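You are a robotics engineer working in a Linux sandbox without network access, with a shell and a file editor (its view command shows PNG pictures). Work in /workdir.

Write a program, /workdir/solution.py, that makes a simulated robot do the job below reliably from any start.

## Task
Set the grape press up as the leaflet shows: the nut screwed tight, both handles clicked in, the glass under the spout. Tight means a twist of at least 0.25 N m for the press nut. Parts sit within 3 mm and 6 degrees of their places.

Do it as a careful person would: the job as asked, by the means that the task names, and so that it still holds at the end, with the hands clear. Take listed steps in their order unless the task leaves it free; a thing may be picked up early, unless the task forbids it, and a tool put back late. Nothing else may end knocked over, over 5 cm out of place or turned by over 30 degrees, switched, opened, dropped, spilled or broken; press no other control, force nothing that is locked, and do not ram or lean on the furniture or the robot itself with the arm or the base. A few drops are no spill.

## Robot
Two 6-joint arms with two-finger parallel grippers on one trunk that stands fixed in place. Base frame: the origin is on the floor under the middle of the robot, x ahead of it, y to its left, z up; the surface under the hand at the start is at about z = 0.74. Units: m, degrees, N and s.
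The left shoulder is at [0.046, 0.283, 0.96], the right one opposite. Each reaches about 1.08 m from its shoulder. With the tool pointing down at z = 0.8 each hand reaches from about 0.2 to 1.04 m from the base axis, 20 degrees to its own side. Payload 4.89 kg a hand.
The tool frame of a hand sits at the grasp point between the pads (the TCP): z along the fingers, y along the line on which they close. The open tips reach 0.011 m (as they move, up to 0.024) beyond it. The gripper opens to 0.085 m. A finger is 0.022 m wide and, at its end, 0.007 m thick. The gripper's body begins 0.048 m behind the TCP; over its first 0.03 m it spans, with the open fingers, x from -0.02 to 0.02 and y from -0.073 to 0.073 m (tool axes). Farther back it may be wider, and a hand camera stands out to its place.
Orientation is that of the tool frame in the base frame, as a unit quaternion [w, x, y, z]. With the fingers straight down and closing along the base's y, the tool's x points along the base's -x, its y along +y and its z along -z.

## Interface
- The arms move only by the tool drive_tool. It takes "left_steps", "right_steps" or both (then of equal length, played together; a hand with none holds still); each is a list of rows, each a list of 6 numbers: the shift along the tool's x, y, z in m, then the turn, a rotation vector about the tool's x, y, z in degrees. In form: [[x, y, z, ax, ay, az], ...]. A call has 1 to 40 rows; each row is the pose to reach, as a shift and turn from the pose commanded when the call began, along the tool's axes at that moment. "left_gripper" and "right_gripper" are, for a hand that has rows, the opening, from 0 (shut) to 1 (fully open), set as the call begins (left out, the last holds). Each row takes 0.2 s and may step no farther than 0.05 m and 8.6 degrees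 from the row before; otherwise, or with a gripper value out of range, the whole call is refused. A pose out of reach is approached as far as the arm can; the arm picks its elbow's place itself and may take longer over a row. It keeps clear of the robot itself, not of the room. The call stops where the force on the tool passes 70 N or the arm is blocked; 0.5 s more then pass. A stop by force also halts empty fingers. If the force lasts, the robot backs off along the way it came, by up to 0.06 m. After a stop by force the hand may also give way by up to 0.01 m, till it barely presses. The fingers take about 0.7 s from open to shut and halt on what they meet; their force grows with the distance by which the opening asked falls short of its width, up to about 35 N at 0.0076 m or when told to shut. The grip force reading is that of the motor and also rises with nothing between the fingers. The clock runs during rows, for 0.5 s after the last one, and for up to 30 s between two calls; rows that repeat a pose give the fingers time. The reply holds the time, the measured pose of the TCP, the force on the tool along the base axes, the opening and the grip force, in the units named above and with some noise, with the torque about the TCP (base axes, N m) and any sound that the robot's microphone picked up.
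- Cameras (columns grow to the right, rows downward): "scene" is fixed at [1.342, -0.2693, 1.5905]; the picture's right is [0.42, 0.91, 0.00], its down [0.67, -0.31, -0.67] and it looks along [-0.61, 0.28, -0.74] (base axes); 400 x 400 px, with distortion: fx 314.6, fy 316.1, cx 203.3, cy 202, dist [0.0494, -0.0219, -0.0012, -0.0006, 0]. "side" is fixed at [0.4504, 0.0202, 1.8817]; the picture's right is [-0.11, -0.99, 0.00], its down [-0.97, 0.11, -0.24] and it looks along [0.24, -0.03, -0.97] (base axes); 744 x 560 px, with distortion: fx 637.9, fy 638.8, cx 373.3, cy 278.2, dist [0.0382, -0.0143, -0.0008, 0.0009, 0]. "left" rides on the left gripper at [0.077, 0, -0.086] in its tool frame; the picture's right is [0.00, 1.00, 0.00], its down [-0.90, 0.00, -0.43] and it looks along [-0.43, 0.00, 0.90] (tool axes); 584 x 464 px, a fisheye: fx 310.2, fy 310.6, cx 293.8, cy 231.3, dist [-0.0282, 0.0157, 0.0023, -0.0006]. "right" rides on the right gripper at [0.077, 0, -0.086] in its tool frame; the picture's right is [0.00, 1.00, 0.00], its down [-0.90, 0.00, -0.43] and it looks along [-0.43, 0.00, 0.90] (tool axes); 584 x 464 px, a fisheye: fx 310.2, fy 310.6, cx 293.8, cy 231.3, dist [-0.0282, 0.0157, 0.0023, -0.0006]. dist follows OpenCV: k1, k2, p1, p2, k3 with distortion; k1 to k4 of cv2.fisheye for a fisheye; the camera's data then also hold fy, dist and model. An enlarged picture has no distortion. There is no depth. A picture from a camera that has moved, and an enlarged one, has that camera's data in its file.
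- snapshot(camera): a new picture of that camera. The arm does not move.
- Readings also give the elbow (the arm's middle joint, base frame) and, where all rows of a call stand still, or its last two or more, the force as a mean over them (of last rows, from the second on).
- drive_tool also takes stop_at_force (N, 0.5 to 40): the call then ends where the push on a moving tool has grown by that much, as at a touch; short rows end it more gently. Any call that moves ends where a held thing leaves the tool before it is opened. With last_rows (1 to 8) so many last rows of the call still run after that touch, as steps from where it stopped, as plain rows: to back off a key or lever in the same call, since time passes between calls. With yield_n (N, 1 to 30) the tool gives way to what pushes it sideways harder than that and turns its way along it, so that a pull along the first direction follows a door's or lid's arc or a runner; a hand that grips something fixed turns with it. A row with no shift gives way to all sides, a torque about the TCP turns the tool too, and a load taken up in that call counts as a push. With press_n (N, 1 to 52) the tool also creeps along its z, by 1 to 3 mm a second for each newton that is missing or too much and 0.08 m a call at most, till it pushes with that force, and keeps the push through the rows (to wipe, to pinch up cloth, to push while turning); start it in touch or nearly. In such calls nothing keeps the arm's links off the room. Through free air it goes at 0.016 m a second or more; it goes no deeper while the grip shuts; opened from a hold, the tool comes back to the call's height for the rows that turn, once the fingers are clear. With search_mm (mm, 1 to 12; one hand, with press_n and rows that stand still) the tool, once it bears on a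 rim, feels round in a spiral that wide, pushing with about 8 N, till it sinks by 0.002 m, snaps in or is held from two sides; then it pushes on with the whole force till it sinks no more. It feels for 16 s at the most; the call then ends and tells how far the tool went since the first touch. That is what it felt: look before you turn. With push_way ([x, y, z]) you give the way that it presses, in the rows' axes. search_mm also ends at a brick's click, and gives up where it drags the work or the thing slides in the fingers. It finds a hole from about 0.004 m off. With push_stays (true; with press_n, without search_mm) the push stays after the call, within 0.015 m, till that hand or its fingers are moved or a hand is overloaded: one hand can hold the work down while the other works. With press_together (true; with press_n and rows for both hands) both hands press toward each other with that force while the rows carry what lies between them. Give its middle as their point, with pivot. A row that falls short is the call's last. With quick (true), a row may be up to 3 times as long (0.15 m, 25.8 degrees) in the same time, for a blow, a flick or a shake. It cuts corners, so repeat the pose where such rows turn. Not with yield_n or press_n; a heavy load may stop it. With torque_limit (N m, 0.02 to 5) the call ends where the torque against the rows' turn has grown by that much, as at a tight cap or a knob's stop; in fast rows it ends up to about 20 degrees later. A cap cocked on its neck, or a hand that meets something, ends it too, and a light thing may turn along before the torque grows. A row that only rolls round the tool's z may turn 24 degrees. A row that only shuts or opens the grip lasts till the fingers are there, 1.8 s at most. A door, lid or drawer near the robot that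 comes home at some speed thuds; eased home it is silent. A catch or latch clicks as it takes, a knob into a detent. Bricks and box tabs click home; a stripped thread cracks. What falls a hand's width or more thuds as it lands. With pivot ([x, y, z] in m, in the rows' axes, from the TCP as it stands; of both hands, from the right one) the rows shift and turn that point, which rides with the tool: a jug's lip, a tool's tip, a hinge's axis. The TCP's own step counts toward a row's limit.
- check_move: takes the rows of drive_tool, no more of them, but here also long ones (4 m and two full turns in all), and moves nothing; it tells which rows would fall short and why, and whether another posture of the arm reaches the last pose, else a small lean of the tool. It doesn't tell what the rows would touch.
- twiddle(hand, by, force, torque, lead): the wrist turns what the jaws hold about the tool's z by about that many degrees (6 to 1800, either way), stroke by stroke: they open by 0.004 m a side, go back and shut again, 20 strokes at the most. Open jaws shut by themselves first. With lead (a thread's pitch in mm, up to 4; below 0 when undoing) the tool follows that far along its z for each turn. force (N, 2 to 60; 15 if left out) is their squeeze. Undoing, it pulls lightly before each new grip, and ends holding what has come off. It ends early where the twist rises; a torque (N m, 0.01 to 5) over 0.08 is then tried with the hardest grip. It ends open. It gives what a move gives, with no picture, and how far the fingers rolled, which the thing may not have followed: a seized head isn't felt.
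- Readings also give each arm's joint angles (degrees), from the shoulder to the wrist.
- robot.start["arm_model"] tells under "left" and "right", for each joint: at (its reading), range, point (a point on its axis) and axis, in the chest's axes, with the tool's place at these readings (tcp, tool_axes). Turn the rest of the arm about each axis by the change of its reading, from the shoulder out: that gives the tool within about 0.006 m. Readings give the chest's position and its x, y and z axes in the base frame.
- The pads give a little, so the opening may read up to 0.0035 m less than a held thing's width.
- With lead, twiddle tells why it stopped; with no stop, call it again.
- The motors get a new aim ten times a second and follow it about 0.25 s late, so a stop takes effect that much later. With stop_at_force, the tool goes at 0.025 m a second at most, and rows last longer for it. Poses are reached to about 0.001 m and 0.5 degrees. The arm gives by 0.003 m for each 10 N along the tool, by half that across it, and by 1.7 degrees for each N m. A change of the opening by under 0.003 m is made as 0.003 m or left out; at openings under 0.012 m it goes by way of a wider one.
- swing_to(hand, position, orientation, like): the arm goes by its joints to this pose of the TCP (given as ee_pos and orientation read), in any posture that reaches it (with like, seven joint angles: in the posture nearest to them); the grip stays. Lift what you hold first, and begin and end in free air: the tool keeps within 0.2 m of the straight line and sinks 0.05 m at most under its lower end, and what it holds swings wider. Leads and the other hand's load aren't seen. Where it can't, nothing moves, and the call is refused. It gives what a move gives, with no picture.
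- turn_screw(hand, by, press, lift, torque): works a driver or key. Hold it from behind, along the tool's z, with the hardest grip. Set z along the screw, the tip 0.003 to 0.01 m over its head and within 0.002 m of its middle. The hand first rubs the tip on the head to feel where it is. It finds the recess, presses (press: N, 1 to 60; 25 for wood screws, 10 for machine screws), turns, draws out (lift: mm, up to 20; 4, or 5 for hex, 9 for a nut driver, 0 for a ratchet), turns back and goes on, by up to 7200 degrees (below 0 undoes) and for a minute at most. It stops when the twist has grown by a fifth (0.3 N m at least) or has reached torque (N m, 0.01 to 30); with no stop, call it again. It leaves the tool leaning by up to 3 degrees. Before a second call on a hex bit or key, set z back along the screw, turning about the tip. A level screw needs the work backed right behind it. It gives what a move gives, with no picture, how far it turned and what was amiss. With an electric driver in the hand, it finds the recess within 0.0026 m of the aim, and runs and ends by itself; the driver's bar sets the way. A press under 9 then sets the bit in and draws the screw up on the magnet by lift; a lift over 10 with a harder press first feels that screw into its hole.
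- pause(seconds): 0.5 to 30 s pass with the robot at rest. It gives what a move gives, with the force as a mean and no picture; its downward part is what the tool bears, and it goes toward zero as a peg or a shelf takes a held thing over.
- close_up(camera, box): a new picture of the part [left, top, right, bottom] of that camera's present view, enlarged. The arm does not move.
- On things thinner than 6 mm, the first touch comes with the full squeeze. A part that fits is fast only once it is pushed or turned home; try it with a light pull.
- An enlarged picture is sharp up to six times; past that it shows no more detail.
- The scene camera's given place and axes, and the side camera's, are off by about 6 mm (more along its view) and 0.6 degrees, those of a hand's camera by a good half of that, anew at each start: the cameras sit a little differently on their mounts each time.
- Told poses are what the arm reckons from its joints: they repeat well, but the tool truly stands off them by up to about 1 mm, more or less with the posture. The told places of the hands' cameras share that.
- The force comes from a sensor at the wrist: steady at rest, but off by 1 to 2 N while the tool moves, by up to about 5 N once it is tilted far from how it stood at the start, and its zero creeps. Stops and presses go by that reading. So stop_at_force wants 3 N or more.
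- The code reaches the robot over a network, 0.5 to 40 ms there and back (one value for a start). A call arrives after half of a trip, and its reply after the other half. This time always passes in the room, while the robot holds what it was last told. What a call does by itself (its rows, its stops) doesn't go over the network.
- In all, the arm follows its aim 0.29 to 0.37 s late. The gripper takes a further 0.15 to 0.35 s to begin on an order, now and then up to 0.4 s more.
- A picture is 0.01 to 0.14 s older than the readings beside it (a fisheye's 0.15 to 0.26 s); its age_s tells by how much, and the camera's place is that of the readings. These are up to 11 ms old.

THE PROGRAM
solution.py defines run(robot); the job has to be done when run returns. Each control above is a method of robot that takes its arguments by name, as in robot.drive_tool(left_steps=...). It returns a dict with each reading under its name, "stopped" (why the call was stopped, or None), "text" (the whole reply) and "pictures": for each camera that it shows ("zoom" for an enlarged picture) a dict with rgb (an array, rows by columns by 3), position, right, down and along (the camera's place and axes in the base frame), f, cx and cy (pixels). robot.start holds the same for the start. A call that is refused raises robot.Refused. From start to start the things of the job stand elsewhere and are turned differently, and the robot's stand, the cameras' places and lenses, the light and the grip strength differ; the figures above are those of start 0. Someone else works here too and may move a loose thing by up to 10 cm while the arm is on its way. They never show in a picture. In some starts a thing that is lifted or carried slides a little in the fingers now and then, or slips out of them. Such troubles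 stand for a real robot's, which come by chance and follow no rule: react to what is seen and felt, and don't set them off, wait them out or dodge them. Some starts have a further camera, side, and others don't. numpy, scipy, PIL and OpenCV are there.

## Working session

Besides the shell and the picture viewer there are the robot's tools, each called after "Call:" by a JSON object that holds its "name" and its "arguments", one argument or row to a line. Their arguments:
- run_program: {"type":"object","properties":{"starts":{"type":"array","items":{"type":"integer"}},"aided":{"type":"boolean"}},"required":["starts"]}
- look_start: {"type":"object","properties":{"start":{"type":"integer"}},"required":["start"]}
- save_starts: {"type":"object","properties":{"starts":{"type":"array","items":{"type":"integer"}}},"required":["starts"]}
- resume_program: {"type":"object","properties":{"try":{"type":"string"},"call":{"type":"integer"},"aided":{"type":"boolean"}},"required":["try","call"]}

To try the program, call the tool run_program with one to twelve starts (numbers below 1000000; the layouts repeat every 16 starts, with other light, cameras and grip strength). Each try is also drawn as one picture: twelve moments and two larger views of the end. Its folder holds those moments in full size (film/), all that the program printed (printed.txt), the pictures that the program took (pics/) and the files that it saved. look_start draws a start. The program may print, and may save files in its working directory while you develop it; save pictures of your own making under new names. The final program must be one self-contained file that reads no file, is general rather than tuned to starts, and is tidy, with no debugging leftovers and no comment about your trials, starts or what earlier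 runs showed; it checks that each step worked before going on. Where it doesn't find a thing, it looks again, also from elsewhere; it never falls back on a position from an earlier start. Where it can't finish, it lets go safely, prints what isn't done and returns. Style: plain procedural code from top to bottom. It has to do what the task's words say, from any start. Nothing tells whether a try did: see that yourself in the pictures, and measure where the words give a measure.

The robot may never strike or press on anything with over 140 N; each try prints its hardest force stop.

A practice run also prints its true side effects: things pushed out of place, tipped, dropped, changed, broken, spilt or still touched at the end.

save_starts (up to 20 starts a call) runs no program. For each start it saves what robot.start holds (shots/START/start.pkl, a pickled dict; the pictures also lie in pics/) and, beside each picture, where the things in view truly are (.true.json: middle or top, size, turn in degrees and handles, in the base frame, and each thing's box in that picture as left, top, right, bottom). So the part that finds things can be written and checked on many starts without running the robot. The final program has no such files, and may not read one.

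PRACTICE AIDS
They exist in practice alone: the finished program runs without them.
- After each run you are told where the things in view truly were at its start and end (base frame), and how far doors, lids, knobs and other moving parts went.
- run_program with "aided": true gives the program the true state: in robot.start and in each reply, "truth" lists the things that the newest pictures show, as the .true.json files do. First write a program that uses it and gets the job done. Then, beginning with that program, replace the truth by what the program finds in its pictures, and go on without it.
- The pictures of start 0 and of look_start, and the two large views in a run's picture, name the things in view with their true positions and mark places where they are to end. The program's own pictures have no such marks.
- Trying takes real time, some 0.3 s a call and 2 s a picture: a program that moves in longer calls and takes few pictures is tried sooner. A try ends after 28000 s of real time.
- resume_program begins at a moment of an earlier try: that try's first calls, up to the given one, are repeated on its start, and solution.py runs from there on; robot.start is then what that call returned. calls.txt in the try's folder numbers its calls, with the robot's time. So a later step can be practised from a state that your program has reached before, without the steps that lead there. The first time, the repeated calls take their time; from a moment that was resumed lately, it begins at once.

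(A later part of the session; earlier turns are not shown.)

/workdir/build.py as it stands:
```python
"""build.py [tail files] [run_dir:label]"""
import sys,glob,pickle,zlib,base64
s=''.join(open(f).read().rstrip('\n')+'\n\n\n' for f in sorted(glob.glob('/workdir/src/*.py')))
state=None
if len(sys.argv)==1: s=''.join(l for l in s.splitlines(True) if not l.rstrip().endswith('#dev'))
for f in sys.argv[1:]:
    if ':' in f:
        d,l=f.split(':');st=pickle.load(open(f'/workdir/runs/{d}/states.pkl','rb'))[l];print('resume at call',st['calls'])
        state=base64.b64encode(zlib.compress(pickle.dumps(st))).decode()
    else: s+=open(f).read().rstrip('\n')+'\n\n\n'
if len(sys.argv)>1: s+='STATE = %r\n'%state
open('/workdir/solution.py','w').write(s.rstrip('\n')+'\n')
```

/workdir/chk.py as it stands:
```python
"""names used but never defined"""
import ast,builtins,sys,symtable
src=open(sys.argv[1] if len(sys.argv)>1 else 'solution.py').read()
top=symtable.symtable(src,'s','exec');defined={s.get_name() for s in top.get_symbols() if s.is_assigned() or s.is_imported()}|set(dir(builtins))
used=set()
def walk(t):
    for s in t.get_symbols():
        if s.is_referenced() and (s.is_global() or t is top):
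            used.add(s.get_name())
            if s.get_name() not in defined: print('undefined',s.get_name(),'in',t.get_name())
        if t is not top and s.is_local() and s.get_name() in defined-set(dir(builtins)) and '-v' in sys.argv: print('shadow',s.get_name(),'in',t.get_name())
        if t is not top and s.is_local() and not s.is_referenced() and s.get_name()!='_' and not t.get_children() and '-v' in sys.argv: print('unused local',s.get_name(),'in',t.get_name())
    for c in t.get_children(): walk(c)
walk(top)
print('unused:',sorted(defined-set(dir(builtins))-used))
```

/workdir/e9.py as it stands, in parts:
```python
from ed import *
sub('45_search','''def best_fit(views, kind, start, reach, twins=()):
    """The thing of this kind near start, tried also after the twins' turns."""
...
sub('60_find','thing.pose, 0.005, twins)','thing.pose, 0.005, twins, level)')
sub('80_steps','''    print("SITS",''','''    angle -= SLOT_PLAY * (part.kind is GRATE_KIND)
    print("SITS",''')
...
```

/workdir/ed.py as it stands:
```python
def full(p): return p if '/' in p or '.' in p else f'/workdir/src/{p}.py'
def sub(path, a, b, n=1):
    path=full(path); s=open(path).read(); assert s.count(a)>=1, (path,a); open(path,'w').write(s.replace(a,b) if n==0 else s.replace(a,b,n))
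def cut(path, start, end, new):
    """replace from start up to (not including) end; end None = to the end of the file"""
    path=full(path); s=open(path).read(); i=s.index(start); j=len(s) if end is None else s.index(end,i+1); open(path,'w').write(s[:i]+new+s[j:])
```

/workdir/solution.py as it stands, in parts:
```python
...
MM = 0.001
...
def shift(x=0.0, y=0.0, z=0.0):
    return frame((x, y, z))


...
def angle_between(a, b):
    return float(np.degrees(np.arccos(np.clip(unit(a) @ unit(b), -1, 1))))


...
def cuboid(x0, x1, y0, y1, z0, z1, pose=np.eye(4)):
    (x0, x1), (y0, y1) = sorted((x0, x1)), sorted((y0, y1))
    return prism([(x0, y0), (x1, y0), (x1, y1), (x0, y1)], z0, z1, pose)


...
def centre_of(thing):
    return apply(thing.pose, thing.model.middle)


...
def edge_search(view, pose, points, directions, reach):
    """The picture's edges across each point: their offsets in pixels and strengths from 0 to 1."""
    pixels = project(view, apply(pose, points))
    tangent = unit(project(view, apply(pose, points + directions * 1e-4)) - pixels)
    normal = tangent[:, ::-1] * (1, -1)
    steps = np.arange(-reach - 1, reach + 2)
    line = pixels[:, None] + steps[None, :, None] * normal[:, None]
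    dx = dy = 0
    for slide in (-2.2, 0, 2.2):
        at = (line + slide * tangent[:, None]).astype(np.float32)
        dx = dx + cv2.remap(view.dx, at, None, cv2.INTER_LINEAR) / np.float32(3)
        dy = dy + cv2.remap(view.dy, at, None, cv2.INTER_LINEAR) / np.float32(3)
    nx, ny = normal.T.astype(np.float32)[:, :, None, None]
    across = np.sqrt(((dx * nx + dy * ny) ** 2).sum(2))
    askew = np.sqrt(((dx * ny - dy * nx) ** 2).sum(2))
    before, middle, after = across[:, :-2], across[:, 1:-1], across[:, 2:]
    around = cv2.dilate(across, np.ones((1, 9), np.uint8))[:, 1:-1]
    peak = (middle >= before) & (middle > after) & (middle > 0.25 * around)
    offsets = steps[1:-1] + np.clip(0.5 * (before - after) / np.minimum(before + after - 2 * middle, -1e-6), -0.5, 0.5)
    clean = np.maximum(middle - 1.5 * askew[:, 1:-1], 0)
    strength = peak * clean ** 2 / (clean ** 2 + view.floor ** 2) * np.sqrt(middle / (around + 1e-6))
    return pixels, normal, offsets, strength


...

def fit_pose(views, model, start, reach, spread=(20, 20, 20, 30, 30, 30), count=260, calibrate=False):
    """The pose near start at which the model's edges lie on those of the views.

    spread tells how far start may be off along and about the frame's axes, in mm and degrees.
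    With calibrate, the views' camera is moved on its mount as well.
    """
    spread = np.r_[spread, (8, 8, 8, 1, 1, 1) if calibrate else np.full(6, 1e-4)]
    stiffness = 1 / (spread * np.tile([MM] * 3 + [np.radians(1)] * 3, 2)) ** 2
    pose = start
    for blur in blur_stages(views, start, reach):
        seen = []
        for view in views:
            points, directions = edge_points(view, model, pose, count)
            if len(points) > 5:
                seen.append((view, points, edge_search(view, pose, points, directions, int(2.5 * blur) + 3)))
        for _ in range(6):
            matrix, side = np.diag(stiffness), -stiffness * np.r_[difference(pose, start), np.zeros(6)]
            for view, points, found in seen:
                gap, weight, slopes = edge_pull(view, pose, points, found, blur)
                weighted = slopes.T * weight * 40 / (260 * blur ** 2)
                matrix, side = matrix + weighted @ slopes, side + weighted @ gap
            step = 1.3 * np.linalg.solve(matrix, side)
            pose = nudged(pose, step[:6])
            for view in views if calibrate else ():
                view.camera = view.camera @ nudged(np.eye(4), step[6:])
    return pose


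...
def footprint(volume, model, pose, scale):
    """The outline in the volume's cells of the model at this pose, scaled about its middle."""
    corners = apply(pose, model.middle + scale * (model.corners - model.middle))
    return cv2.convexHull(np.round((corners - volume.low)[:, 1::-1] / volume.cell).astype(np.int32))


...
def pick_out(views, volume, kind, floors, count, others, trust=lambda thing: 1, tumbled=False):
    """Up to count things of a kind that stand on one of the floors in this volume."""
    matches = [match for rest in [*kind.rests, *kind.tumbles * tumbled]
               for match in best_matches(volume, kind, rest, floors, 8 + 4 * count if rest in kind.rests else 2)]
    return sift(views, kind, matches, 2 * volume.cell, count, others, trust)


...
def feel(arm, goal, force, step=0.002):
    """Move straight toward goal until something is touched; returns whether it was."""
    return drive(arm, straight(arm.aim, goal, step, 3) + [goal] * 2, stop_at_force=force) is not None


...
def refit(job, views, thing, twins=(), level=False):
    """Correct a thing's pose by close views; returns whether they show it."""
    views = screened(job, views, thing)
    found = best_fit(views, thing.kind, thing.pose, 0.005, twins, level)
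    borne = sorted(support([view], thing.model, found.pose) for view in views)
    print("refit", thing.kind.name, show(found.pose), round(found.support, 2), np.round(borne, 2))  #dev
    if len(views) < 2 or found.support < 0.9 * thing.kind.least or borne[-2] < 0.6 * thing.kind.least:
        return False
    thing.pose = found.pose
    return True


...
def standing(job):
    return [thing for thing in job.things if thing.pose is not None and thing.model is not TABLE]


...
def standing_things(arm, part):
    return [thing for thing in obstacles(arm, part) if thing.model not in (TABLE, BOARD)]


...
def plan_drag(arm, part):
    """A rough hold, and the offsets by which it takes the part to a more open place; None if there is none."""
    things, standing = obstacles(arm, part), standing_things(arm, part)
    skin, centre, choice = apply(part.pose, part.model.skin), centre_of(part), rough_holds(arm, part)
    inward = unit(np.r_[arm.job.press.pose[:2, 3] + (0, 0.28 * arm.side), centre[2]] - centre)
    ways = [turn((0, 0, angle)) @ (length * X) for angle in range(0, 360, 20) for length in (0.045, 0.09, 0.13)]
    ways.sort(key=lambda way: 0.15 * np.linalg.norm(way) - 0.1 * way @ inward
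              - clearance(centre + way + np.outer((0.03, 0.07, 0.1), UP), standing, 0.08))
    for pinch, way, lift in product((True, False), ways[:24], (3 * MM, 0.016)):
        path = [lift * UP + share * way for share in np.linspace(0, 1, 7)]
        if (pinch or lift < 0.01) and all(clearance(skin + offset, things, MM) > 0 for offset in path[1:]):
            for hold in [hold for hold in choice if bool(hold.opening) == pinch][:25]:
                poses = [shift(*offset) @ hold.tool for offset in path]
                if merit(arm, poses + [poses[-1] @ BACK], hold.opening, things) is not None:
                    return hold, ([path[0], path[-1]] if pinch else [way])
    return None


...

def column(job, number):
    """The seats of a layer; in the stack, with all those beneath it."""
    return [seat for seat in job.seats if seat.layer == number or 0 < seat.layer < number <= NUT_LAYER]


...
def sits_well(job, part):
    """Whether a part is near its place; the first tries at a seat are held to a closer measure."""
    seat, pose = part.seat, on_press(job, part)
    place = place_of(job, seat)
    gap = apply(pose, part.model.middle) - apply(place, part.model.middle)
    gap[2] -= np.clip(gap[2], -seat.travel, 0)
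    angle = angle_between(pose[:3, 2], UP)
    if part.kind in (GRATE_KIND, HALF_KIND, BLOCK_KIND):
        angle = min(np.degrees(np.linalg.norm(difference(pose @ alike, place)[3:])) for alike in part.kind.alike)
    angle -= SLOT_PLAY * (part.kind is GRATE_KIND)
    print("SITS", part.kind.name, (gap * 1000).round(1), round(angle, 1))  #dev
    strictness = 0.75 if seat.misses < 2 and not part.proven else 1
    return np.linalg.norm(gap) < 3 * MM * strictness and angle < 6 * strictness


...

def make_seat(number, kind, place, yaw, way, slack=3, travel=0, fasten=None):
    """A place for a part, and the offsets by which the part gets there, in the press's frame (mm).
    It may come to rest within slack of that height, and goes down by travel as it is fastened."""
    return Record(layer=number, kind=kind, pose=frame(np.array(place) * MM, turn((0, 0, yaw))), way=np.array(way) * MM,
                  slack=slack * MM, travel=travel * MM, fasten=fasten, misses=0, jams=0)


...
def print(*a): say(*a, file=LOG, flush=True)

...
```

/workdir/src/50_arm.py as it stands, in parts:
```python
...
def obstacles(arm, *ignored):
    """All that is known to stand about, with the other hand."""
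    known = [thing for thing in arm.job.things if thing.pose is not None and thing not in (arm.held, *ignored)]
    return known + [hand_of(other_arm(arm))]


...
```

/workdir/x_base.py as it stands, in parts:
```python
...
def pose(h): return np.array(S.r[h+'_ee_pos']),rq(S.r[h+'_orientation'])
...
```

```bash
cd /workdir && rm -rf src_ctx12 && cp -r src src_ctx12
python - <<'E'
from ed import *
sub('60_find','''    """Correct a thing's pose by close views; returns whether they show it."""
''','''    """Correct a thing's pose by close views; returns whether they show it.
    A mounted part that is found just as it was left may show more faintly."""
''')
sub('60_find','''    if len(views) < 2 or found.support < 0.9 * thing.kind.least or borne[-2] < 0.6 * thing.kind.least:
''','''    unmoved = (np.linalg.norm(centre_of(found) - centre_of(thing)) < 2 * MM
               and angle_between(found.pose[:3, 2], thing.pose[:3, 2]) < 5)
    least = thing.kind.least * (0.7 if thing.seat and unmoved else 0.9)
    if len(views) < 2 or found.support < least or borne[-2] < least * 2 / 3:
''')
# names that shadow functions
sub('40_fit','''    before, middle, after = across[:, :-2], across[:, 1:-1], across[:, 2:]''','''    left, middle, right = across[:, :-2], across[:, 1:-1], across[:, 2:]''')
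sub('40_fit','(middle >= before) & (middle > after)','(middle >= left) & (middle > right)')
sub('40_fit','0.5 * (before - after) / np.minimum(before + after - 2 * middle','0.5 * (left - right) / np.minimum(left + right - 2 * middle')
sub('40_fit','count=260, calibrate=False)','count=260, free_camera=False)')
sub('40_fit',"With calibrate, the views'","With free_camera, the views'")
sub('40_fit','if calibrate else','if free_camera else',0)
sub('80_steps','def column(job','def seats_up_to(job')
sub('80_steps','column(job,','seats_up_to(job,',0)
sub('70_hold','things, standing = obstacles(arm, part), standing_things(arm, part)','things, hurdles = obstacles(arm, part), standing_things(arm, part)')
sub('70_hold','UP), standing, 0.08))','UP), hurdles, 0.08))')
sub('80_steps','slack=3, travel=0, fasten=None','slack=3, sink=0, fasten=None')
sub('80_steps','goes down by travel as','goes down by sink as')
sub('80_steps','travel=travel * MM','sink=sink * MM')
sub('80_steps','-seat.travel','-seat.sink')
E
python build.py && python chk.py solution.py -v; awk 'length>124{print FILENAME": "FNR": "length}' solution.py; grep -n "seat.travel\|\.travel" solution.py; cat src/50_arm.py
```

```text
shadow x in shift
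shadow z in shift
shadow x in spin
shadow z in spin
shadow a in angle_between
shadow a in swing
shadow low in make_bulk
shadow low in prism
shadow z in prism
shadow x in prism
shadow x in lathe
shadow z in lathe
shadow a in lathe
shadow k in lathe
unused local .0 in genexpr
shadow low in tube
shadow x in tube
shadow a in skin_points
shadow a in mesh
shadow low in clearance
shadow side in gripper
shadow side in make_grips
shadow x in rolled_over
shadow k in make_kind
shadow a in hidden
unused local .0 in genexpr
unused local .0 in genexpr
shadow side in fit_pose
unused local .0 in genexpr
shadow a in genexpr
unused local .0 in genexpr
shadow side in genexpr
shadow low in edge_volume
unused local covers in edge_volume
unused local longest in edge_volume
unused local count in top_outline
shadow k in best_matches
unused local model in views_of
unused local pose in views_of
unused local .0 in genexpr
unused local .0 in genexpr
unused local .0 in genexpr
unused local thing in lambda
unused local floors in pick_out
unused local local in overlap
shadow x in tool_pose
shadow z in tool_pose
unused local .0 in genexpr
unused local ahead in posture
unused local ignored in obstacles
shadow k in straight
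unused local first in sweep
unused local last in sweep
unused local lean in sweep
shadow a in sweep
shadow a in route
unused local .0 in genexpr
unused local .0 in genexpr
unused local .0 in genexpr
unused local thing in covers_of
unused local covers in screened
shadow a in vantages
shadow k in vantages
shadow k in lambda
unused local arm in gather
unused local focus in gather
unused local distance in overview
unused local target in overview
unused local .0 in genexpr
shadow x in find_press
unused local middle in survey
shadow x in survey
shadow low in find_leaflet
shadow x in find_leaflet
unused local x in find_leaflet
unused local .0 in genexpr
unused local .0 in genexpr
shadow x in search_round
unused local .0 in genexpr
unused local spots in search_under_tray
unused local covers in search_under_tray
unused local .0 in genexpr
shadow side in genexpr
unused local .0 in genexpr
shadow grip in holds
shadow low in way_out
unused local .0 in genexpr
unused local .0 in genexpr
shadow x in free_spots
unused local .0 in genexpr
unused local .0 in genexpr
shadow x in meetings
shadow z in meetings
unused local .0 in genexpr
unused local .0 in genexpr
unused local .0 in genexpr
unused local .0 in genexpr
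shadow grip in seize
unused local .0 in genexpr
unused local .0 in genexpr
unused local part in put_down
unused local .0 in genexpr
unused local .0 in genexpr
unused local .0 in genexpr
unused local number in layer
unused local number in seats_up_to
unused local .0 in genexpr
unused local .0 in genexpr
shadow x in judge
unused local .0 in genexpr
unused local .0 in genexpr
shadow k in twist
shadow grip in grip_nut
unused local .0 in genexpr
shadow side in leaflet_steps
unused local .0 in genexpr
unused local .0 in genexpr
unused local .0 in genexpr
unused: ['run']
solution.py: 286: 125
solution.py: 720: 131
solution.py: 1060: 126
solution.py: 1256: 125
solution.py: 1485: 125
solution.py: 1586: 126
solution.py: 2125: 127
# ---------------------------------------------------------------- the arms

FULLY_OPEN = 0.085
LINK_RADIUS = 0.053
LINKS_APART = 0.13


def make_arm(job, name):
    """An arm with its lengths, taken from the robot's own model of it."""
    start = job.robot.start
    model, picture = start["arm_model"][name], start["pictures"][name]
    chest = frame(start["chest position"], np.array(start["chest axes"]).T)
    base, shoulder, _, elbow, housing, knuckle, flange = apply(chest, model["point"])
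    across, tcp = chest[:3, :3] @ model["axis"][1], apply(chest, model["tcp"])
    way = unit(tcp - flange)
    wrist = tcp + way * ((knuckle - tcp) @ way)
    return Record(job=job, name=name, side=np.sign(base[1]), base=base, offset=(wrist - base) @ across,
                  crank=(shoulder - base) @ across,
                  upper=np.linalg.norm(np.cross(elbow - shoulder, across)),
                  fore=np.linalg.norm(np.cross(housing - elbow, across)),
                  link=np.linalg.norm(wrist - knuckle), length=np.linalg.norm(tcp - wrist),
                  lens=(picture["f"], np.array([picture["cx"], picture["cy"]]), np.array(picture["rgb"].shape[1::-1])),
                  mount=inverse(tool_pose(start, name)) @ camera_pose(picture), correction=np.eye(4),
                  aim=tool_pose(start, name), opening=FULLY_OPEN, held=None, grip=None, grasp=None)


def tool_pose(reply, name):
    w, x, y, z = reply[name + "_orientation"]
    return frame(reply[name + "_ee_pos"], Rotation.from_quat([x, y, z, w]).as_matrix())


def reading(arm, what):
    return np.array(arm.job.reply[f"{arm.name}_{what}"])


def other_arm(arm):
    return next(other for other in arm.job.arms if other is not arm)


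def wrist_frame(arm, place, way):
    """The wrist's place, the directions along and across the arm, and that of the wrist's middle link."""
    wrist = place - arm.length * way
    out = wrist - arm.base
    azimuth = np.arctan2(out[1], out[0]) - np.arcsin(np.clip(arm.offset / np.hypot(out[0], out[1]), -1, 1))
    ahead, across = np.array([np.cos(azimuth), np.sin(azimuth), 0]), np.array([-np.sin(azimuth), np.cos(azimuth), 0])
    return wrist, ahead, across, unit(np.cross(way, across))


def rolled(arm, place, way, roll):
    """The tool's pose for a place, a direction of the fingers and an angle of the last joint."""
    back = -turn(way * roll) @ wrist_frame(arm, place, way)[3]
    return frame(place, np.array([back, np.cross(way, back), way]).T)


def posture(arm, pose):
    """The last joint's angle, points along the links, and how easy the pose is (below 0: out of reach)."""
    way = pose[:3, 2]
    wrist, ahead, across, link = wrist_frame(arm, pose[:3, 3], way)
    knuckle = wrist - arm.link * link
    housing = knuckle - arm.offset * across
    span = np.linalg.norm(housing - arm.base)
    line = (housing - arm.base) / span
    part = min((span ** 2 + arm.upper ** 2 - arm.fore ** 2) / (2 * span), arm.upper)
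    elbow = arm.base + part * line + np.sqrt(arm.upper ** 2 - part ** 2) * np.cross(line, across)
    roll = float(np.degrees(np.arctan2(pose[:3, 1] @ link, -pose[:3, 0] @ link)))
    ease = min((arm.upper + arm.fore - 0.012 - span) / 0.06, (170 - abs(roll)) / 20,
               (65 - abs(angle_between(way, across) - 90)) / 25, (wrist[0] - 0.27) / 0.06, (span - 0.2) / 0.06, 1)
    chain = np.array([arm.base + arm.crank * across, elbow + arm.crank * across, elbow, housing, knuckle, wrist,
                      wrist + 0.06 * way])
    return Record(roll=roll, ease=ease, links=np.linspace(chain[:-1], chain[1:], 6).reshape(-1, 3))


def hand_at(opening):
    return gripper(round(min(opening, FULLY_OPEN) / MM))


def hand_of(arm):
    return Record(model=hand_at(arm.opening), pose=arm.aim)


def obstacles(arm, *ignored):
    """All that is known to stand about, with the other hand."""
    known = [thing for thing in arm.job.things if thing.pose is not None and thing not in (arm.held, *ignored)]
    return known + [hand_of(other_arm(arm))]


def link_room(stance, other):
    return np.linalg.norm(stance.links[:, None] - other.links, axis=2).min() - LINKS_APART


def stance_room(stance, pose, skin, things, limit):
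    """The free room between the things and an arm with these points on its tool, up to limit."""
    limit = min(limit, clearance(stance.links, things, limit + LINK_RADIUS) - LINK_RADIUS)
    return clearance(apply(pose, skin), things, limit) if limit > 0 else limit


def room(arm, pose, skin, things, limit):
    """The free room round the arm, also toward the other one; below 0 if it can't stand so."""
    stance, other = posture(arm, pose), other_arm(arm)
    if stance.ease < 0:
        return -1.0
    return stance_room(stance, pose, skin, things, min(limit, link_room(stance, posture(other, other.aim))))


def carried_skin(arm, opening):
    """Points on the hand and on what it holds, in the tool's frame. An empty hand is to open so wide."""
    if arm.held:
        return np.concatenate([hand_at(arm.opening).skin[::3], apply(arm.grasp, arm.held.model.skin[::2])])
    return hand_at(opening).skin[::3]


def straight(start, end, step=0.04, angle=7.5):
    """Poses along the straight way from start to end."""
    change = difference(end, start)
    count = int(max(np.linalg.norm(change[:3]) / step, np.degrees(np.linalg.norm(change[3:])) / angle)) + 1
    return [nudged(start, change * (k + 1) / count) for k in range(count)]


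def sweep(arm, start, end):
    """Poses along a straight line on which the last joint turns evenly, and so stays within its range."""
    first, last = posture(arm, start).roll, posture(arm, end).roll
    lean = turn_vector(swing(start[:3, 2], end[:3, 2]))
    count = 1
    while True:
        poses = [rolled(arm, start[:3, 3] + (end - start)[:3, 3] * share, turn(lean * share) @ start[:3, 2],
                        first + (last - first) * share) for share in np.linspace(0, 1, count + 1)]
        steps = np.array([difference(b, a) for a, b in zip(poses, poses[1:])])
        excess = max(np.linalg.norm(steps[:, :3], axis=1).max() / 0.04, np.linalg.norm(steps[:, 3:], axis=1).max() / 0.135)
        if excess <= 1 or count > 150:
            return poses[1:]
        count = int(count * excess) + 1


def route(arm, goal, opening=FULLY_OPEN):
    """The lowest way to goal that stays in reach and clear of everything, or None."""
    things, skin = obstacles(arm), carried_skin(arm, opening)
    ends = (arm.aim, goal)
    rooms = [room(arm, end, skin, things, 0.03) for end in ends]
    if rooms[1] < 0:
        return None

    def free(pose, care):
        need = care * min(0.025, *(0.7 * near - MM + 0.2 * np.linalg.norm((pose - end)[:2, 3])
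                                   for near, end in zip(np.maximum(rooms, 0), ends)))
        return room(arm, pose, skin, things, need + MM) >= need

    def above(end, height, pull, plumb):
        place = end[:3, 3] + pull * unit((arm.base - end[:3, 3]) * (1, 1, 0))
        place[2] = max(place[2], height)
        return rolled(arm, place, -UP if plumb else end[:3, 2], posture(arm, end).roll)

    for care, plumb, pull in product((1, 0.4), (False, True), (0, 0.05, 0.11, 0.18)):
        for height in TABLE_HEIGHT + np.array([0, 0.13, 0.19, 0.25, 0.3, 0.35, 0.41]):
            stops = [arm.aim, above(arm.aim, height, pull, plumb), above(goal, height, pull, plumb), goal]
            legs = [sweep(arm, a, b) for a, b in zip(stops, stops[1:]) if not np.allclose(a, b, atol=1e-4)]
            poses = [pose for leg in legs for pose in leg + leg[-1:]] or [goal]
            if all(free(pose, care) for pose in poses[::-4]) and all(free(pose, care) for pose in poses):
                return poses
    return None


def drive(arm, poses, opening=None, **options):
    """Lead the tool through the poses, in as many calls as they need; returns why it stopped, or None."""
    job = arm.job
    if opening is not None:
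        options[arm.name + "_gripper"] = float(np.clip(opening / FULLY_OPEN, 0, 1))
    while poses:
        rows = []
        for pose in poses[:40]:
            step = inverse(arm.aim) @ pose
            row = np.r_[step[:3, 3], turn_vector(step[:3, :3])]
            if np.linalg.norm(row[3:]) > 170:
                break
            rows.append(row.round(6).tolist())
        job.reply = job.robot.drive_tool(**{arm.name + "_steps": rows}, **options)
        last, poses = poses[len(rows) - 1], poses[len(rows):]
        measured, stopped = tool_pose(job.reply, arm.name), job.reply["stopped"]
        error = difference(measured, last)
        astray = np.linalg.norm(error[:3]) > 2 * MM or np.linalg.norm(error[3:]) > 0.02
        arm.aim = measured if stopped or astray or "press_n" in options else nudged(last, 0.25 * error)
        arm.opening = float(np.clip(reading(arm, "grip_width"), 0, FULLY_OPEN))
        if arm.held:
            part, arm.held.pose = arm.held, measured @ arm.grasp
            if arm.opening < 0.5 * arm.grip.width or "left the tool" in (stopped or ""):
                arm.held = None
                lose(part)
                raise RuntimeError(f"the {part.kind.name} has slipped out of the fingers")
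        if stopped:
            return stopped
        if astray and poses:
            poses = straight(arm.aim, poses[0]) + poses[1:]
    return None


def glide(arm, poses, opening=None):
    """Move through free air and come to rest."""
    end = poses[-1]
    for _ in range(3):
        stopped = drive(arm, poses + [end] * 2, opening)
        if stopped:
            raise RuntimeError(f"the {arm.name} arm was stopped: {stopped}")
        if np.linalg.norm((arm.aim - end)[:3, 3]) < 1.5 * MM:
            return
        poses = straight(arm.aim, end, 0.01)
    raise RuntimeError(f"the {arm.name} arm doesn't get there")


def feel(arm, goal, force, step=0.002):
    """Move straight toward goal until something is touched; returns whether it was."""
    return drive(arm, straight(arm.aim, goal, step, 3) + [goal] * 2, stop_at_force=force) is not None


def press_down(arm, poses, force):
    """Lead the tool through the poses while it bears down with this force."""
    drive(arm, poses, press_n=force, push_way=(-arm.aim[2, :3]).round(4).tolist())


def travel(arm, goal, opening=FULLY_OPEN):
    """Go to goal by a free way, if there is one; returns whether there was."""
    poses = route(arm, goal, opening)
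    if poses:
        glide(arm, poses, None if arm.held else opening)
    return bool(poses)


def go_to(arm, goal, opening=FULLY_OPEN):
    """Go to goal, if need be by way of the arm's resting place."""
    if not (travel(arm, goal, opening) or park(arm) and travel(arm, goal, opening)):
        raise RuntimeError(f"there is no free way for the {arm.name} arm")


def park(arm):
    """Take the arm to its resting place; returns whether it is there."""
    goal = rolled(arm, np.array([0.45, 0.52 * arm.side, TABLE_HEIGHT + 0.33]), -UP, 0)
    return np.linalg.norm((goal - arm.aim)[:3, 3]) < 0.01 or travel(arm, goal)


# ---------------------------------------------------------------- the hand cameras

def look(arm, centre=None, radius=None):
    """A view enlarged on the ball round centre; without one, on all that the fingers leave free."""
    focal, middle, size = arm.lens
    pixel, half = np.array([middle[0], 0.32 * size[1]]), 0.32 * size[1]
    if centre is not None:
        local = apply(inverse(arm.aim @ arm.mount @ arm.correction), centre)
        pixel = middle + focal * np.radians(angle_between(local, UP)) * unit(local[:2])
        half = np.clip(focal * np.arctan(radius / np.linalg.norm(local)), 50, 170)
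    pixel = np.clip(pixel, half, size - 1 - half)
    box = [int(round(edge)) for edge in np.r_[pixel - half, pixel + half]]
    view = make_view(arm.job.robot.close_up(camera=arm.name, box=box)["pictures"]["zoom"])
    view.arm, view.tool = arm, frame(reading(arm, "ee_pos"), view.camera[:3, :3] @ arm.mount[:3, :3].T)
    view.camera = view.tool @ arm.mount @ arm.correction
    view.screens = apply(view.tool, hand_at(arm.opening).screens)
    return view


def vantage(arm, target, distance, azimuth, slant):
    """The tool's pose from which its camera sees target along azimuth, slant degrees from the vertical."""
    axes = turn((0, 0, azimuth)) @ turn((0, 180 + 12 - slant, 0))
    sight = axes @ turn((0, -12, 0)) @ UP
    return frame(target - distance * sight - axes @ arm.mount[:3, 3], axes)
```

```bash
cd /workdir && awk 'length>124{print FNR": "$0}' solution.py; cat src/20_mesh.py src/30_parts.py
```

```text
286:                 cuboid(-55, -30, -18, 18, -122, -82), cuboid(64, 101, -17, 17, -116, -78), cuboid(30, 80, -8, 8, -128, -100))
720:     volume.marks *= cv2.fillConvexPoly(np.ones(volume.marks.shape[2:], np.uint8), footprint(volume, thing.model, thing.pose, 1), 0)
1060:     poses = [vantage(arm, centre_of(thing), distance, azimuth, slant) for azimuth in range(-180, 180, 30) for slant in slants]
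1256:         for thing, found in zip(missing, pick_out(views, volume, kind, floors, len(missing), standing(job), trust, tumbled)):
1485:     boards = [board for board in job.boards if board.pose is not None and (board.pose - job.press.pose)[1, 3] * arm.side > 0]
1586:     blocked = feel(arm, goal @ shift(z=2.5 * MM * grip.shallow), 5, 0.004) and np.linalg.norm((arm.aim - goal)[:3, 3]) > 0.003
2125:     if [part.kind for part in parts] == [seat.kind] and not parts[0].seat and all(part.pose is not None for part in job.parts):
# ---------------------------------------------------------------- meshes

def make_bulk(corners, pose, bore=None):
    """The box round these corners; with a bore, the upright ring round them."""
    low, high = corners.min(0), corners.max(0)
    return Record(pose=pose @ frame((low + high) / 2), half=(high - low) / 2, bore=bore)


def prism(outline, low, high, pose=np.eye(4)):
    """A counter-clockwise outline drawn out along z."""
    n = len(outline)
    corners = np.array([(x, y, z) for z in (low, high) for x, y in outline]) * MM
    faces = [list(range(n))[::-1], list(range(n, 2 * n))]
    faces += [[i, (i + 1) % n, (i + 1) % n + n, i + n] for i in range(n)]
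    return apply(pose, corners), faces, make_bulk(corners, pose)


def cuboid(x0, x1, y0, y1, z0, z1, pose=np.eye(4)):
    (x0, x1), (y0, y1) = sorted((x0, x1)), sorted((y0, y1))
    return prism([(x0, y0), (x1, y0), (x1, y1), (x0, y1)], z0, z1, pose)


def strut(start, end, width, depth, pose=np.eye(4)):
    """A bar between two points (y, z), width wide along x."""
    along = np.r_[0, np.subtract(end, start)]
    axes = frame(np.r_[0, start] * MM, spin(x=np.degrees(np.arctan2(-along[1], along[2])))[:3, :3])
    return cuboid(-width / 2, width / 2, -depth / 2, depth / 2, 0, np.linalg.norm(along), pose @ axes)


def lathe(profile, x=0.0, y=0.0, sides=24):
    """A counter-clockwise loop of (radius, height) turned about an upright axis."""
    angles = np.arange(sides) * 2 * np.pi / sides
    corners = np.array([(x + r * np.cos(a), y + r * np.sin(a), z) for r, z in profile for a in angles]) * MM
    faces = []
    for i in range(len(profile)):
        j = (i + 1) % len(profile)
        if profile[i][0] or profile[j][0]:
            faces += [[i * sides + k, i * sides + (k + 1) % sides, j * sides + (k + 1) % sides, j * sides + k]
                      for k in range(sides)]
    return corners, faces, make_bulk(corners, np.eye(4), min(r for r, _ in profile) * MM)


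def tube(inner, outer, low, high, x=0.0, y=0.0, sides=24):
    return lathe([(inner, low), (outer, low), (outer, high), (inner, high)], x, y, sides)


def skin_points(ends, triangles, area):
    """Points a few millimetres apart along the edges and over the faces."""
    spacing = max(4 * MM, np.sqrt(area.sum() / 6000))
    lines = [np.linspace(a, b, int(np.linalg.norm(b - a) / spacing) + 2) for a, b in ends]
    chance = np.random.default_rng(0)
    which = chance.choice(len(area), int(area.sum() / spacing ** 2), p=area / area.sum())
    faces = (chance.dirichlet((1, 1, 1), len(which))[:, :, None] * triangles[which]).sum(1)
    points = np.concatenate(lines + [faces])
    return points[np.unique(np.round(points / spacing * 1.5), axis=0, return_index=True)[1]]


def mesh(*solids, clear=False):
    """The edges (with the normals of their two faces), triangles, skin and bulks of some solids."""
    ends, normals, triangles = [], [], []
    for corners, faces, _ in solids:
        beside = {}
        for face in faces:
            loop = corners[face]
            after = np.roll(loop, -1, 0)
            normal = unit(np.cross(loop, after).sum(0))
            for a, b in zip(face, face[1:] + face[:1]):
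                beside.setdefault((min(a, b), max(a, b)), []).append(normal)
            if len(face) == 4:
                triangles += [loop[[0, 1, 2]], loop[[0, 2, 3]]]
            else:
                triangles += [np.array([loop.mean(0), a, b]) for a, b in zip(loop, after)]
        for pair, both in beside.items():
            if len(both) == 2:
                ends.append(corners[list(pair)])
                normals.append(both)
    ends, normals, triangles = np.array(ends), np.array(normals), np.array(triangles)
    area = np.linalg.norm(np.cross(triangles[:, 1] - triangles[:, 0], triangles[:, 2] - triangles[:, 0]), axis=1) / 2
    crease = (normals[:, 0] * normals[:, 1]).sum(1) < 0.6
    corners = np.unique(ends.reshape(-1, 3), axis=0)
    middle = (corners.min(0) + corners.max(0)) / 2
    return Record(ends=ends, normals=normals, crease=crease, triangles=triangles[area > 1e-9], clear=clear,
                  corners=corners, middle=middle, radius=np.linalg.norm(corners - middle, axis=1).max(),
                  skin=np.concatenate([corners, skin_points(ends[crease], triangles, area)]),
                  bulks=[bulk for _, _, bulk in solids])


def joined(things):
    """One mesh, for matching only, of several things at their poses."""
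    return Record(ends=np.concatenate([apply(thing.pose, thing.model.ends) for thing in things]),
                  normals=np.concatenate([thing.model.normals @ thing.pose[:3, :3].T for thing in things]),
                  triangles=np.concatenate([apply(thing.pose, thing.model.triangles) for thing in things]),
                  crease=np.concatenate([thing.model.crease for thing in things]), clear=False)


def centre_of(thing):
    return apply(thing.pose, thing.model.middle)


def depth_outside(bulk, points):
    """The distance from a bulk of points given in its frame; below zero inside it."""
    beyond = np.abs(points) - bulk.half
    if bulk.bore is not None:
        radius = np.hypot(points[:, 0], points[:, 1])
        beyond[:, 0] = np.maximum(radius - bulk.half[0], bulk.bore - radius if bulk.bore else -1)
        beyond[:, 1] = -1
    outside = np.maximum(beyond, 0)
    return np.sqrt(np.einsum("ij,ij->i", outside, outside)) + np.minimum(np.maximum.reduce(beyond.T), 0)


def clearance(points, things, limit):
    """How near the points come to the things, told up to limit."""
    low, high = points.min(0) - limit, points.max(0) + limit
    for thing in things:
        centre = apply(thing.pose, thing.model.middle)
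        if np.linalg.norm(centre - np.clip(centre, low, high)) > thing.model.radius:
            continue
        local = apply(inverse(thing.pose), points)
        local = local[((local > thing.model.corners.min(0) - limit) & (local < thing.model.corners.max(0) + limit)).all(1)]
        for bulk in thing.model.bulks if len(local) else ():
            limit = min(limit, depth_outside(bulk, apply(inverse(bulk.pose), local)).min())
    return limit


# ---------------------------------------------------------------- drawings

TABLE_HEIGHT = 0.74
BOARD_HEIGHT = 0.012
ALONG_Y = frame(axes=[[1, 0, 0], [0, 0, -1], [0, 1, 0]])
ALONG_X = frame(axes=[[0, 0, 1], [1, 0, 0], [0, 1, 0]])
BOTH = (1, -1)

BASE = cuboid(-100, 170, -95, 95, 0, 14)
TRAY = lathe([(0, 75.5), (86.9, 75.5), (86.9, 92), (82.8, 92), (82.8, 78.3), (0, 78.3)], sides=48)
SPOUT = prism([(-17.8, 74.6), (17.8, 74.6), (17.8, 92), (15.1, 92), (15.1, 78.3), (-15.1, 78.3), (-15.1, 92),
               (-17.8, 92)], 86, 111.7, ALONG_X)
POSTS = [cuboid(x, x + 3.8, 10.7 * side, 17.8 * side, 78, 96) for x in (86.6, 94.6) for side in BOTH]
RIBS = [cuboid(48 * side, 58 * side, -2.9, 2.9, 120, 145.8) for side in BOTH]
SPINDLE = lathe([(0, 120), (5.95, 120), (5.95, 221), (4.3, 225.7), (0, 225.7)], sides=16)
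LEGS = [tube(0, 13, 14, 76, 77 * np.cos(a), 77 * np.sin(a), sides=12) for a in np.radians((-60, 60, 180))]
GRAPES = tube(0, 59, 78, 120)
BASKET = tube(58, 66, 78, 146, sides=48)
STAVES = [cuboid(58.1, 65.7, -6.4, 6.4, 78, 145.8, spin(z=15 * k)) for k in range(24)]
HOOPS = [tube(65.9, 66.5, low, low + 11.5, sides=48) for low in (88.3, 124.4)]

TABLE = mesh(cuboid(-2000, 2000, -2000, 2000, -200, 0))
PRESS = mesh(BASE, TRAY, SPOUT, SPINDLE, GRAPES, BASKET, *RIBS, *POSTS, *LEGS)
FINE_PRESS = mesh(TRAY, SPOUT, SPINDLE, GRAPES, *RIBS, *POSTS, *STAVES, *HOOPS)
BOARD = mesh(cuboid(-145, 145, -130, 130, 0, 12))
SLANT = shift(z=3 * MM) @ spin(y=28)
LEAFLET = changed(mesh(cuboid(0, 4, -210, 210, 0, 300, SLANT)), bulks=mesh(cuboid(-6, 70, -215, 215, 0, 305, SLANT)).bulks)
LEAFLET_TOP = mesh(cuboid(0, 4, -210, 210, 38, 300, SLANT))
PRESS_TOP = mesh(TRAY, BASKET)
UNDER_TRAY = mesh(tube(0, 45, 14, 34))
UNDERFRAME = mesh(TRAY, SPOUT, *LEGS)
STAND = mesh(tube(4.7, 13, 0, 16))
HOLDER = mesh(*[cuboid(2.2 * side, 10.2 * side, -18, 18, 0, 12) for side in BOTH])

GRATE = mesh(cuboid(-1.3, 1.3, -13.9, 13.9, 0.1, 20), cuboid(-1.9, 1.9, -8.4, 8.4, 20, 37.9))
HALF_BOARD = mesh(prism([(56.2 * np.cos(a), 56.2 * np.sin(a)) for a in np.linspace(0.076, np.pi - 0.076, 17)]
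                        + [(-9, 4.3), (-4.9, 8.2), (4.9, 8.2), (9, 4.3)], 0, 12),
                  cuboid(-39.4, 39.4, 18.3, 35.2, 12, 27.9))
NOTCHED_END = [(16.35, -8.85), (16.35, -3.05), (37.15, -3.05), (37.15, -8.85), (47.85, -8.85), (47.85, 8.85)]
BLOCK = mesh(prism(NOTCHED_END + [(-x, z) for x, z in NOTCHED_END[::-1]], -8.85, 8.85, ALONG_Y))
PLATE = mesh(tube(7, 40, 0, 6, sides=32), tube(7, 16, 6, 20))
NUT = mesh(lathe([(6.6, 2.2), (8, 0), (15.1, 0), (15.1, 24), (6.6, 24)]),
           *[cuboid(14.5 * side, 40 * side, -4.9, 4.9, 7, 19) for side in BOTH],
           *[lathe([(4.5, 4), (9.5, 4), (9.5, 22), (6, 22), (4.5, 19.2)], 48 * side) for side in BOTH])
HANDLE = mesh(lathe([(0, -28), (2.8, -28), (4, -25.3), (4, -14), (8, -14), (8, -10), (6.6, -5.7), (9.5, 4), (9.5, 20),
                     (5, 26), (0, 26)]))
GLASS = mesh(lathe([(0, 0), (23, 0), (27, 52), (25, 52), (21, 5), (0, 5)], sides=32), clear=True)


def tip_reach(opening):
    """How far the finger tips stand beyond the TCP at this opening."""
    return np.sqrt(0.0575 ** 2 - (opening / 2 - 0.0057) ** 2) - 0.033


@cache
def gripper(opening):
    """The hand with its camera in the tool's frame, for an opening in whole millimetres."""
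    gap, tip = opening / 2, tip_reach(opening * MM) / MM
    fingers = []
    for side in (np.eye(4), spin(z=180)):
        fingers += [cuboid(-11, 11, gap, gap + 7.5, tip - 37.5, tip, side),
                    cuboid(-8, 8, gap + 7, gap + 13, tip - 40, tip - 6, side),
                    cuboid(-14, 14, gap + 2, gap + 32, tip - 52, tip - 38, side),
                    strut((gap + 25, tip - 46), (58, -78), 28, 20, side),
                    strut((gap + 7.5, tip - 42), (13, -80), 39, 12, side)]
    hand = mesh(*fingers, cuboid(-19.5, 19.5, -42, 42, -100, -48), tube(0, 38, -200, -98, sides=12),
                cuboid(-55, -30, -18, 18, -122, -82), cuboid(64, 101, -17, 17, -116, -78), cuboid(30, 80, -8, 8, -128, -100))
    hand.screens = mesh(*fingers).triangles
    return hand
```

```bash
cd /workdir && python - <<'E'
from ed import *
sub('30_parts','''                cuboid(-55, -30, -18, 18, -122, -82), cuboid(64, 101, -17, 17, -116, -78), cuboid(30, 80, -8, 8, -128, -100))''','''                cuboid(-55, -30, -18, 18, -122, -82), cuboid(64, 101, -17, 17, -116, -78),
                cuboid(30, 80, -8, 8, -128, -100))''')
sub('45_search','''    volume.marks *= cv2.fillConvexPoly(np.ones(volume.marks.shape[2:], np.uint8), footprint(volume, thing.model, thing.pose, 1), 0)''','''    outline = footprint(volume, thing.model, thing.pose, 1)
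    volume.marks *= cv2.fillConvexPoly(np.ones(volume.marks.shape[2:], np.uint8), outline, 0)''')
sub('60_find','''azimuth, slant) for azimuth in range(-180, 180, 30) for slant in slants]''','''azimuth, slant)
             for azimuth in range(-180, 180, 30) for slant in slants]''')
sub('60_find','''        for thing, found in zip(missing, pick_out(views, volume, kind, floors, len(missing), standing(job), trust, tumbled)):
''','''        finds = pick_out(views, volume, kind, floors, len(missing), standing(job), trust, tumbled)
        for thing, found in zip(missing, finds):
''')
sub('70_hold','''    boards = [board for board in job.boards if board.pose is not None and''','''    boards = [board for board in job.boards
              if board.pose is not None and''')
sub('70_hold','''    blocked = feel(arm, goal @ shift(z=2.5 * MM * grip.shallow), 5, 0.004) and np.linalg.norm((arm.aim - goal)[:3, 3]) > 0.003''','''    touched = feel(arm, goal @ shift(z=2.5 * MM * grip.shallow), 5, 0.004)
    blocked = touched and np.linalg.norm((arm.aim - goal)[:3, 3]) > 0.003''')
sub('80_steps','''    if [part.kind for part in parts] == [seat.kind] and not parts[0].seat and all(part.pose is not None for part in job.parts):''','''    all_found = all(part.pose is not None for part in job.parts)
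    if all_found and [part.kind for part in parts] == [seat.kind] and not parts[0].seat:''')
E
python build.py && python chk.py solution.py && awk 'length>124{print FNR": "$0}' solution.py; grep -n "#dev\|show(\|freeze\|open(" solution.py; python -c "
import time;t=time.time();import solution;print('import ok',round(time.time()-t,1))"; diff final_031.py solution.py | head -150
```

```text
unused: ['run']
import ok 0.6
286c286,287
<                 cuboid(-55, -30, -18, 18, -122, -82), cuboid(64, 101, -17, 17, -116, -78), cuboid(30, 80, -8, 8, -128, -100))
---
>                 cuboid(-55, -30, -18, 18, -122, -82), cuboid(64, 101, -17, 17, -116, -78),
>                 cuboid(30, 80, -8, 8, -128, -100))
472c473
<     before, middle, after = across[:, :-2], across[:, 1:-1], across[:, 2:]
---
>     left, middle, right = across[:, :-2], across[:, 1:-1], across[:, 2:]
474,475c475,476
<     peak = (middle >= before) & (middle > after) & (middle > 0.25 * around)
<     offsets = steps[1:-1] + np.clip(0.5 * (before - after) / np.minimum(before + after - 2 * middle, -1e-6), -0.5, 0.5)
---
>     peak = (middle >= left) & (middle > right) & (middle > 0.25 * around)
>     offsets = steps[1:-1] + np.clip(0.5 * (left - right) / np.minimum(left + right - 2 * middle, -1e-6), -0.5, 0.5)
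503c504
< def fit_pose(views, model, start, reach, spread=(20, 20, 20, 30, 30, 30), count=260, calibrate=False):
---
> def fit_pose(views, model, start, reach, spread=(20, 20, 20, 30, 30, 30), count=260, free_camera=False):
507c508
<     With calibrate, the views' camera is moved on its mount as well.
---
>     With free_camera, the views' camera is moved on its mount as well.
509c510
<     spread = np.r_[spread, (8, 8, 8, 1, 1, 1) if calibrate else np.full(6, 1e-4)]
---
>     spread = np.r_[spread, (8, 8, 8, 1, 1, 1) if free_camera else np.full(6, 1e-4)]
526c527
<             for view in views if calibrate else ():
---
>             for view in views if free_camera else ():
720c721,722
<     volume.marks *= cv2.fillConvexPoly(np.ones(volume.marks.shape[2:], np.uint8), footprint(volume, thing.model, thing.pose, 1), 0)
---
>     outline = footprint(volume, thing.model, thing.pose, 1)
>     volume.marks *= cv2.fillConvexPoly(np.ones(volume.marks.shape[2:], np.uint8), outline, 0)
1049a1052,1057
> def spanned(camera, points):
>     """The area that the points span as this camera sees them."""
>     local = apply(inverse(camera), points)
>     return cv2.contourArea(cv2.convexHull((local[:, :2] / local[:, 2:]).astype(np.float32)))
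> 
> 
1051c1059
<     """Free poses with a good sight of the thing that differ as much as they can, the nearest first."""
---
>     """Free poses that differ as much as they can, with the thing neither hidden nor edge-on; the nearest first."""
1054c1062,1063
<     poses = [vantage(arm, centre_of(thing), distance, azimuth, slant) for azimuth in range(-180, 180, 30) for slant in slants]
---
>     poses = [vantage(arm, centre_of(thing), distance, azimuth, slant)
>              for azimuth in range(-180, 180, 30) for slant in slants]
1058a1068,1069
>     areas = np.array([spanned(pose @ arm.mount, marks) for pose in poses])
>     sight *= np.minimum(areas / (0.6 * areas.max()), 1)
1093c1104,1105
<     """Correct a thing's pose by close views; returns whether they show it."""
---
>     """Correct a thing's pose by close views; returns whether they show it.
>     A mounted part that is found just as it was left may show more faintly."""
1097c1109,1112
<     if len(views) < 2 or found.support < 0.9 * thing.kind.least or borne[-2] < 0.6 * thing.kind.least:
---
>     unmoved = (np.linalg.norm(centre_of(found) - centre_of(thing)) < 2 * MM
>                and angle_between(found.pose[:3, 2], thing.pose[:3, 2]) < 5)
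>     least = thing.kind.least * (0.7 if thing.seat and unmoved else 0.9)
>     if len(views) < 2 or found.support < least or borne[-2] < least * 2 / 3:
1244c1259,1260
<         for thing, found in zip(missing, pick_out(views, volume, kind, floors, len(missing), standing(job), trust, tumbled)):
---
>         finds = pick_out(views, volume, kind, floors, len(missing), standing(job), trust, tumbled)
>         for thing, found in zip(missing, finds):
1351c1367
<             views = close_views(arm, part, slants, 2, part.model.radius + 0.02)
---
>             views = close_views(arm, part, slants, 2 if credit(job, part) == 1 else 4, part.model.radius + 0.02)
1473c1489,1490
<     boards = [board for board in job.boards if board.pose is not None and (board.pose - job.press.pose)[1, 3] * arm.side > 0]
---
>     boards = [board for board in job.boards
>               if board.pose is not None and (board.pose - job.press.pose)[1, 3] * arm.side > 0]
1574c1591,1592
<     blocked = feel(arm, goal @ shift(z=2.5 * MM * grip.shallow), 5, 0.004) and np.linalg.norm((arm.aim - goal)[:3, 3]) > 0.003
---
>     touched = feel(arm, goal @ shift(z=2.5 * MM * grip.shallow), 5, 0.004)
>     blocked = touched and np.linalg.norm((arm.aim - goal)[:3, 3]) > 0.003
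1699c1717
<     things, standing = obstacles(arm, part), standing_things(arm, part)
---
>     things, hurdles = obstacles(arm, part), standing_things(arm, part)
1704c1722
<               - clearance(centre + way + np.outer((0.03, 0.07, 0.1), UP), standing, 0.08))
---
>               - clearance(centre + way + np.outer((0.03, 0.07, 0.1), UP), hurdles, 0.08))
1766c1784,1785
< PROBES = np.array([(0, 0), (1, 0), (-1, 0), (0, 1), (0, -1), (2, 0), (-2, 0), (1, 1), (-1, -1), (1, -1), (-1, 1)]) * 1.1 * MM
---
> PROBES = 1.1 * MM * np.array([(0, 0), (1, 0), (-1, 0), (0, 1), (0, -1), (2, 0), (-2, 0), (1, 1), (-1, -1), (1, -1), (-1, 1),
>                               (3, 0), (-3, 0)])
1854c1873
< def column(job, number):
---
> def seats_up_to(job, number):
1892c1911
<     gap[2] -= np.clip(gap[2], -seat.travel, 0)
---
>     gap[2] -= np.clip(gap[2], -seat.sink, 0)
1945c1964
<         if not inspect(arm, column(job, number)):
---
>         if not inspect(arm, seats_up_to(job, number)):
2030c2049
< def make_seat(number, kind, place, yaw, way, slack=3, travel=0, fasten=None):
---
> def make_seat(number, kind, place, yaw, way, slack=3, sink=0, fasten=None):
2032c2051
<     It may come to rest within slack of that height, and goes down by travel as it is fastened."""
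---
>     It may come to rest within slack of that height, and goes down by sink as it is fastened."""
2034c2053
<                   slack=slack * MM, travel=travel * MM, fasten=fasten, misses=0, jams=0)
---
>                   slack=slack * MM, sink=sink * MM, fasten=fasten, misses=0, jams=0)
2112c2131,2132
<     if [part.kind for part in parts] == [seat.kind] and not parts[0].seat and all(part.pose is not None for part in job.parts):
---
>     all_found = all(part.pose is not None for part in job.parts)
>     if all_found and [part.kind for part in parts] == [seat.kind] and not parts[0].seat:
2130c2150
<     elif not inspect(mount(job, seat), column(job, seat.layer)):
---
>     elif not inspect(mount(job, seat), seats_up_to(job, seat.layer)):
```

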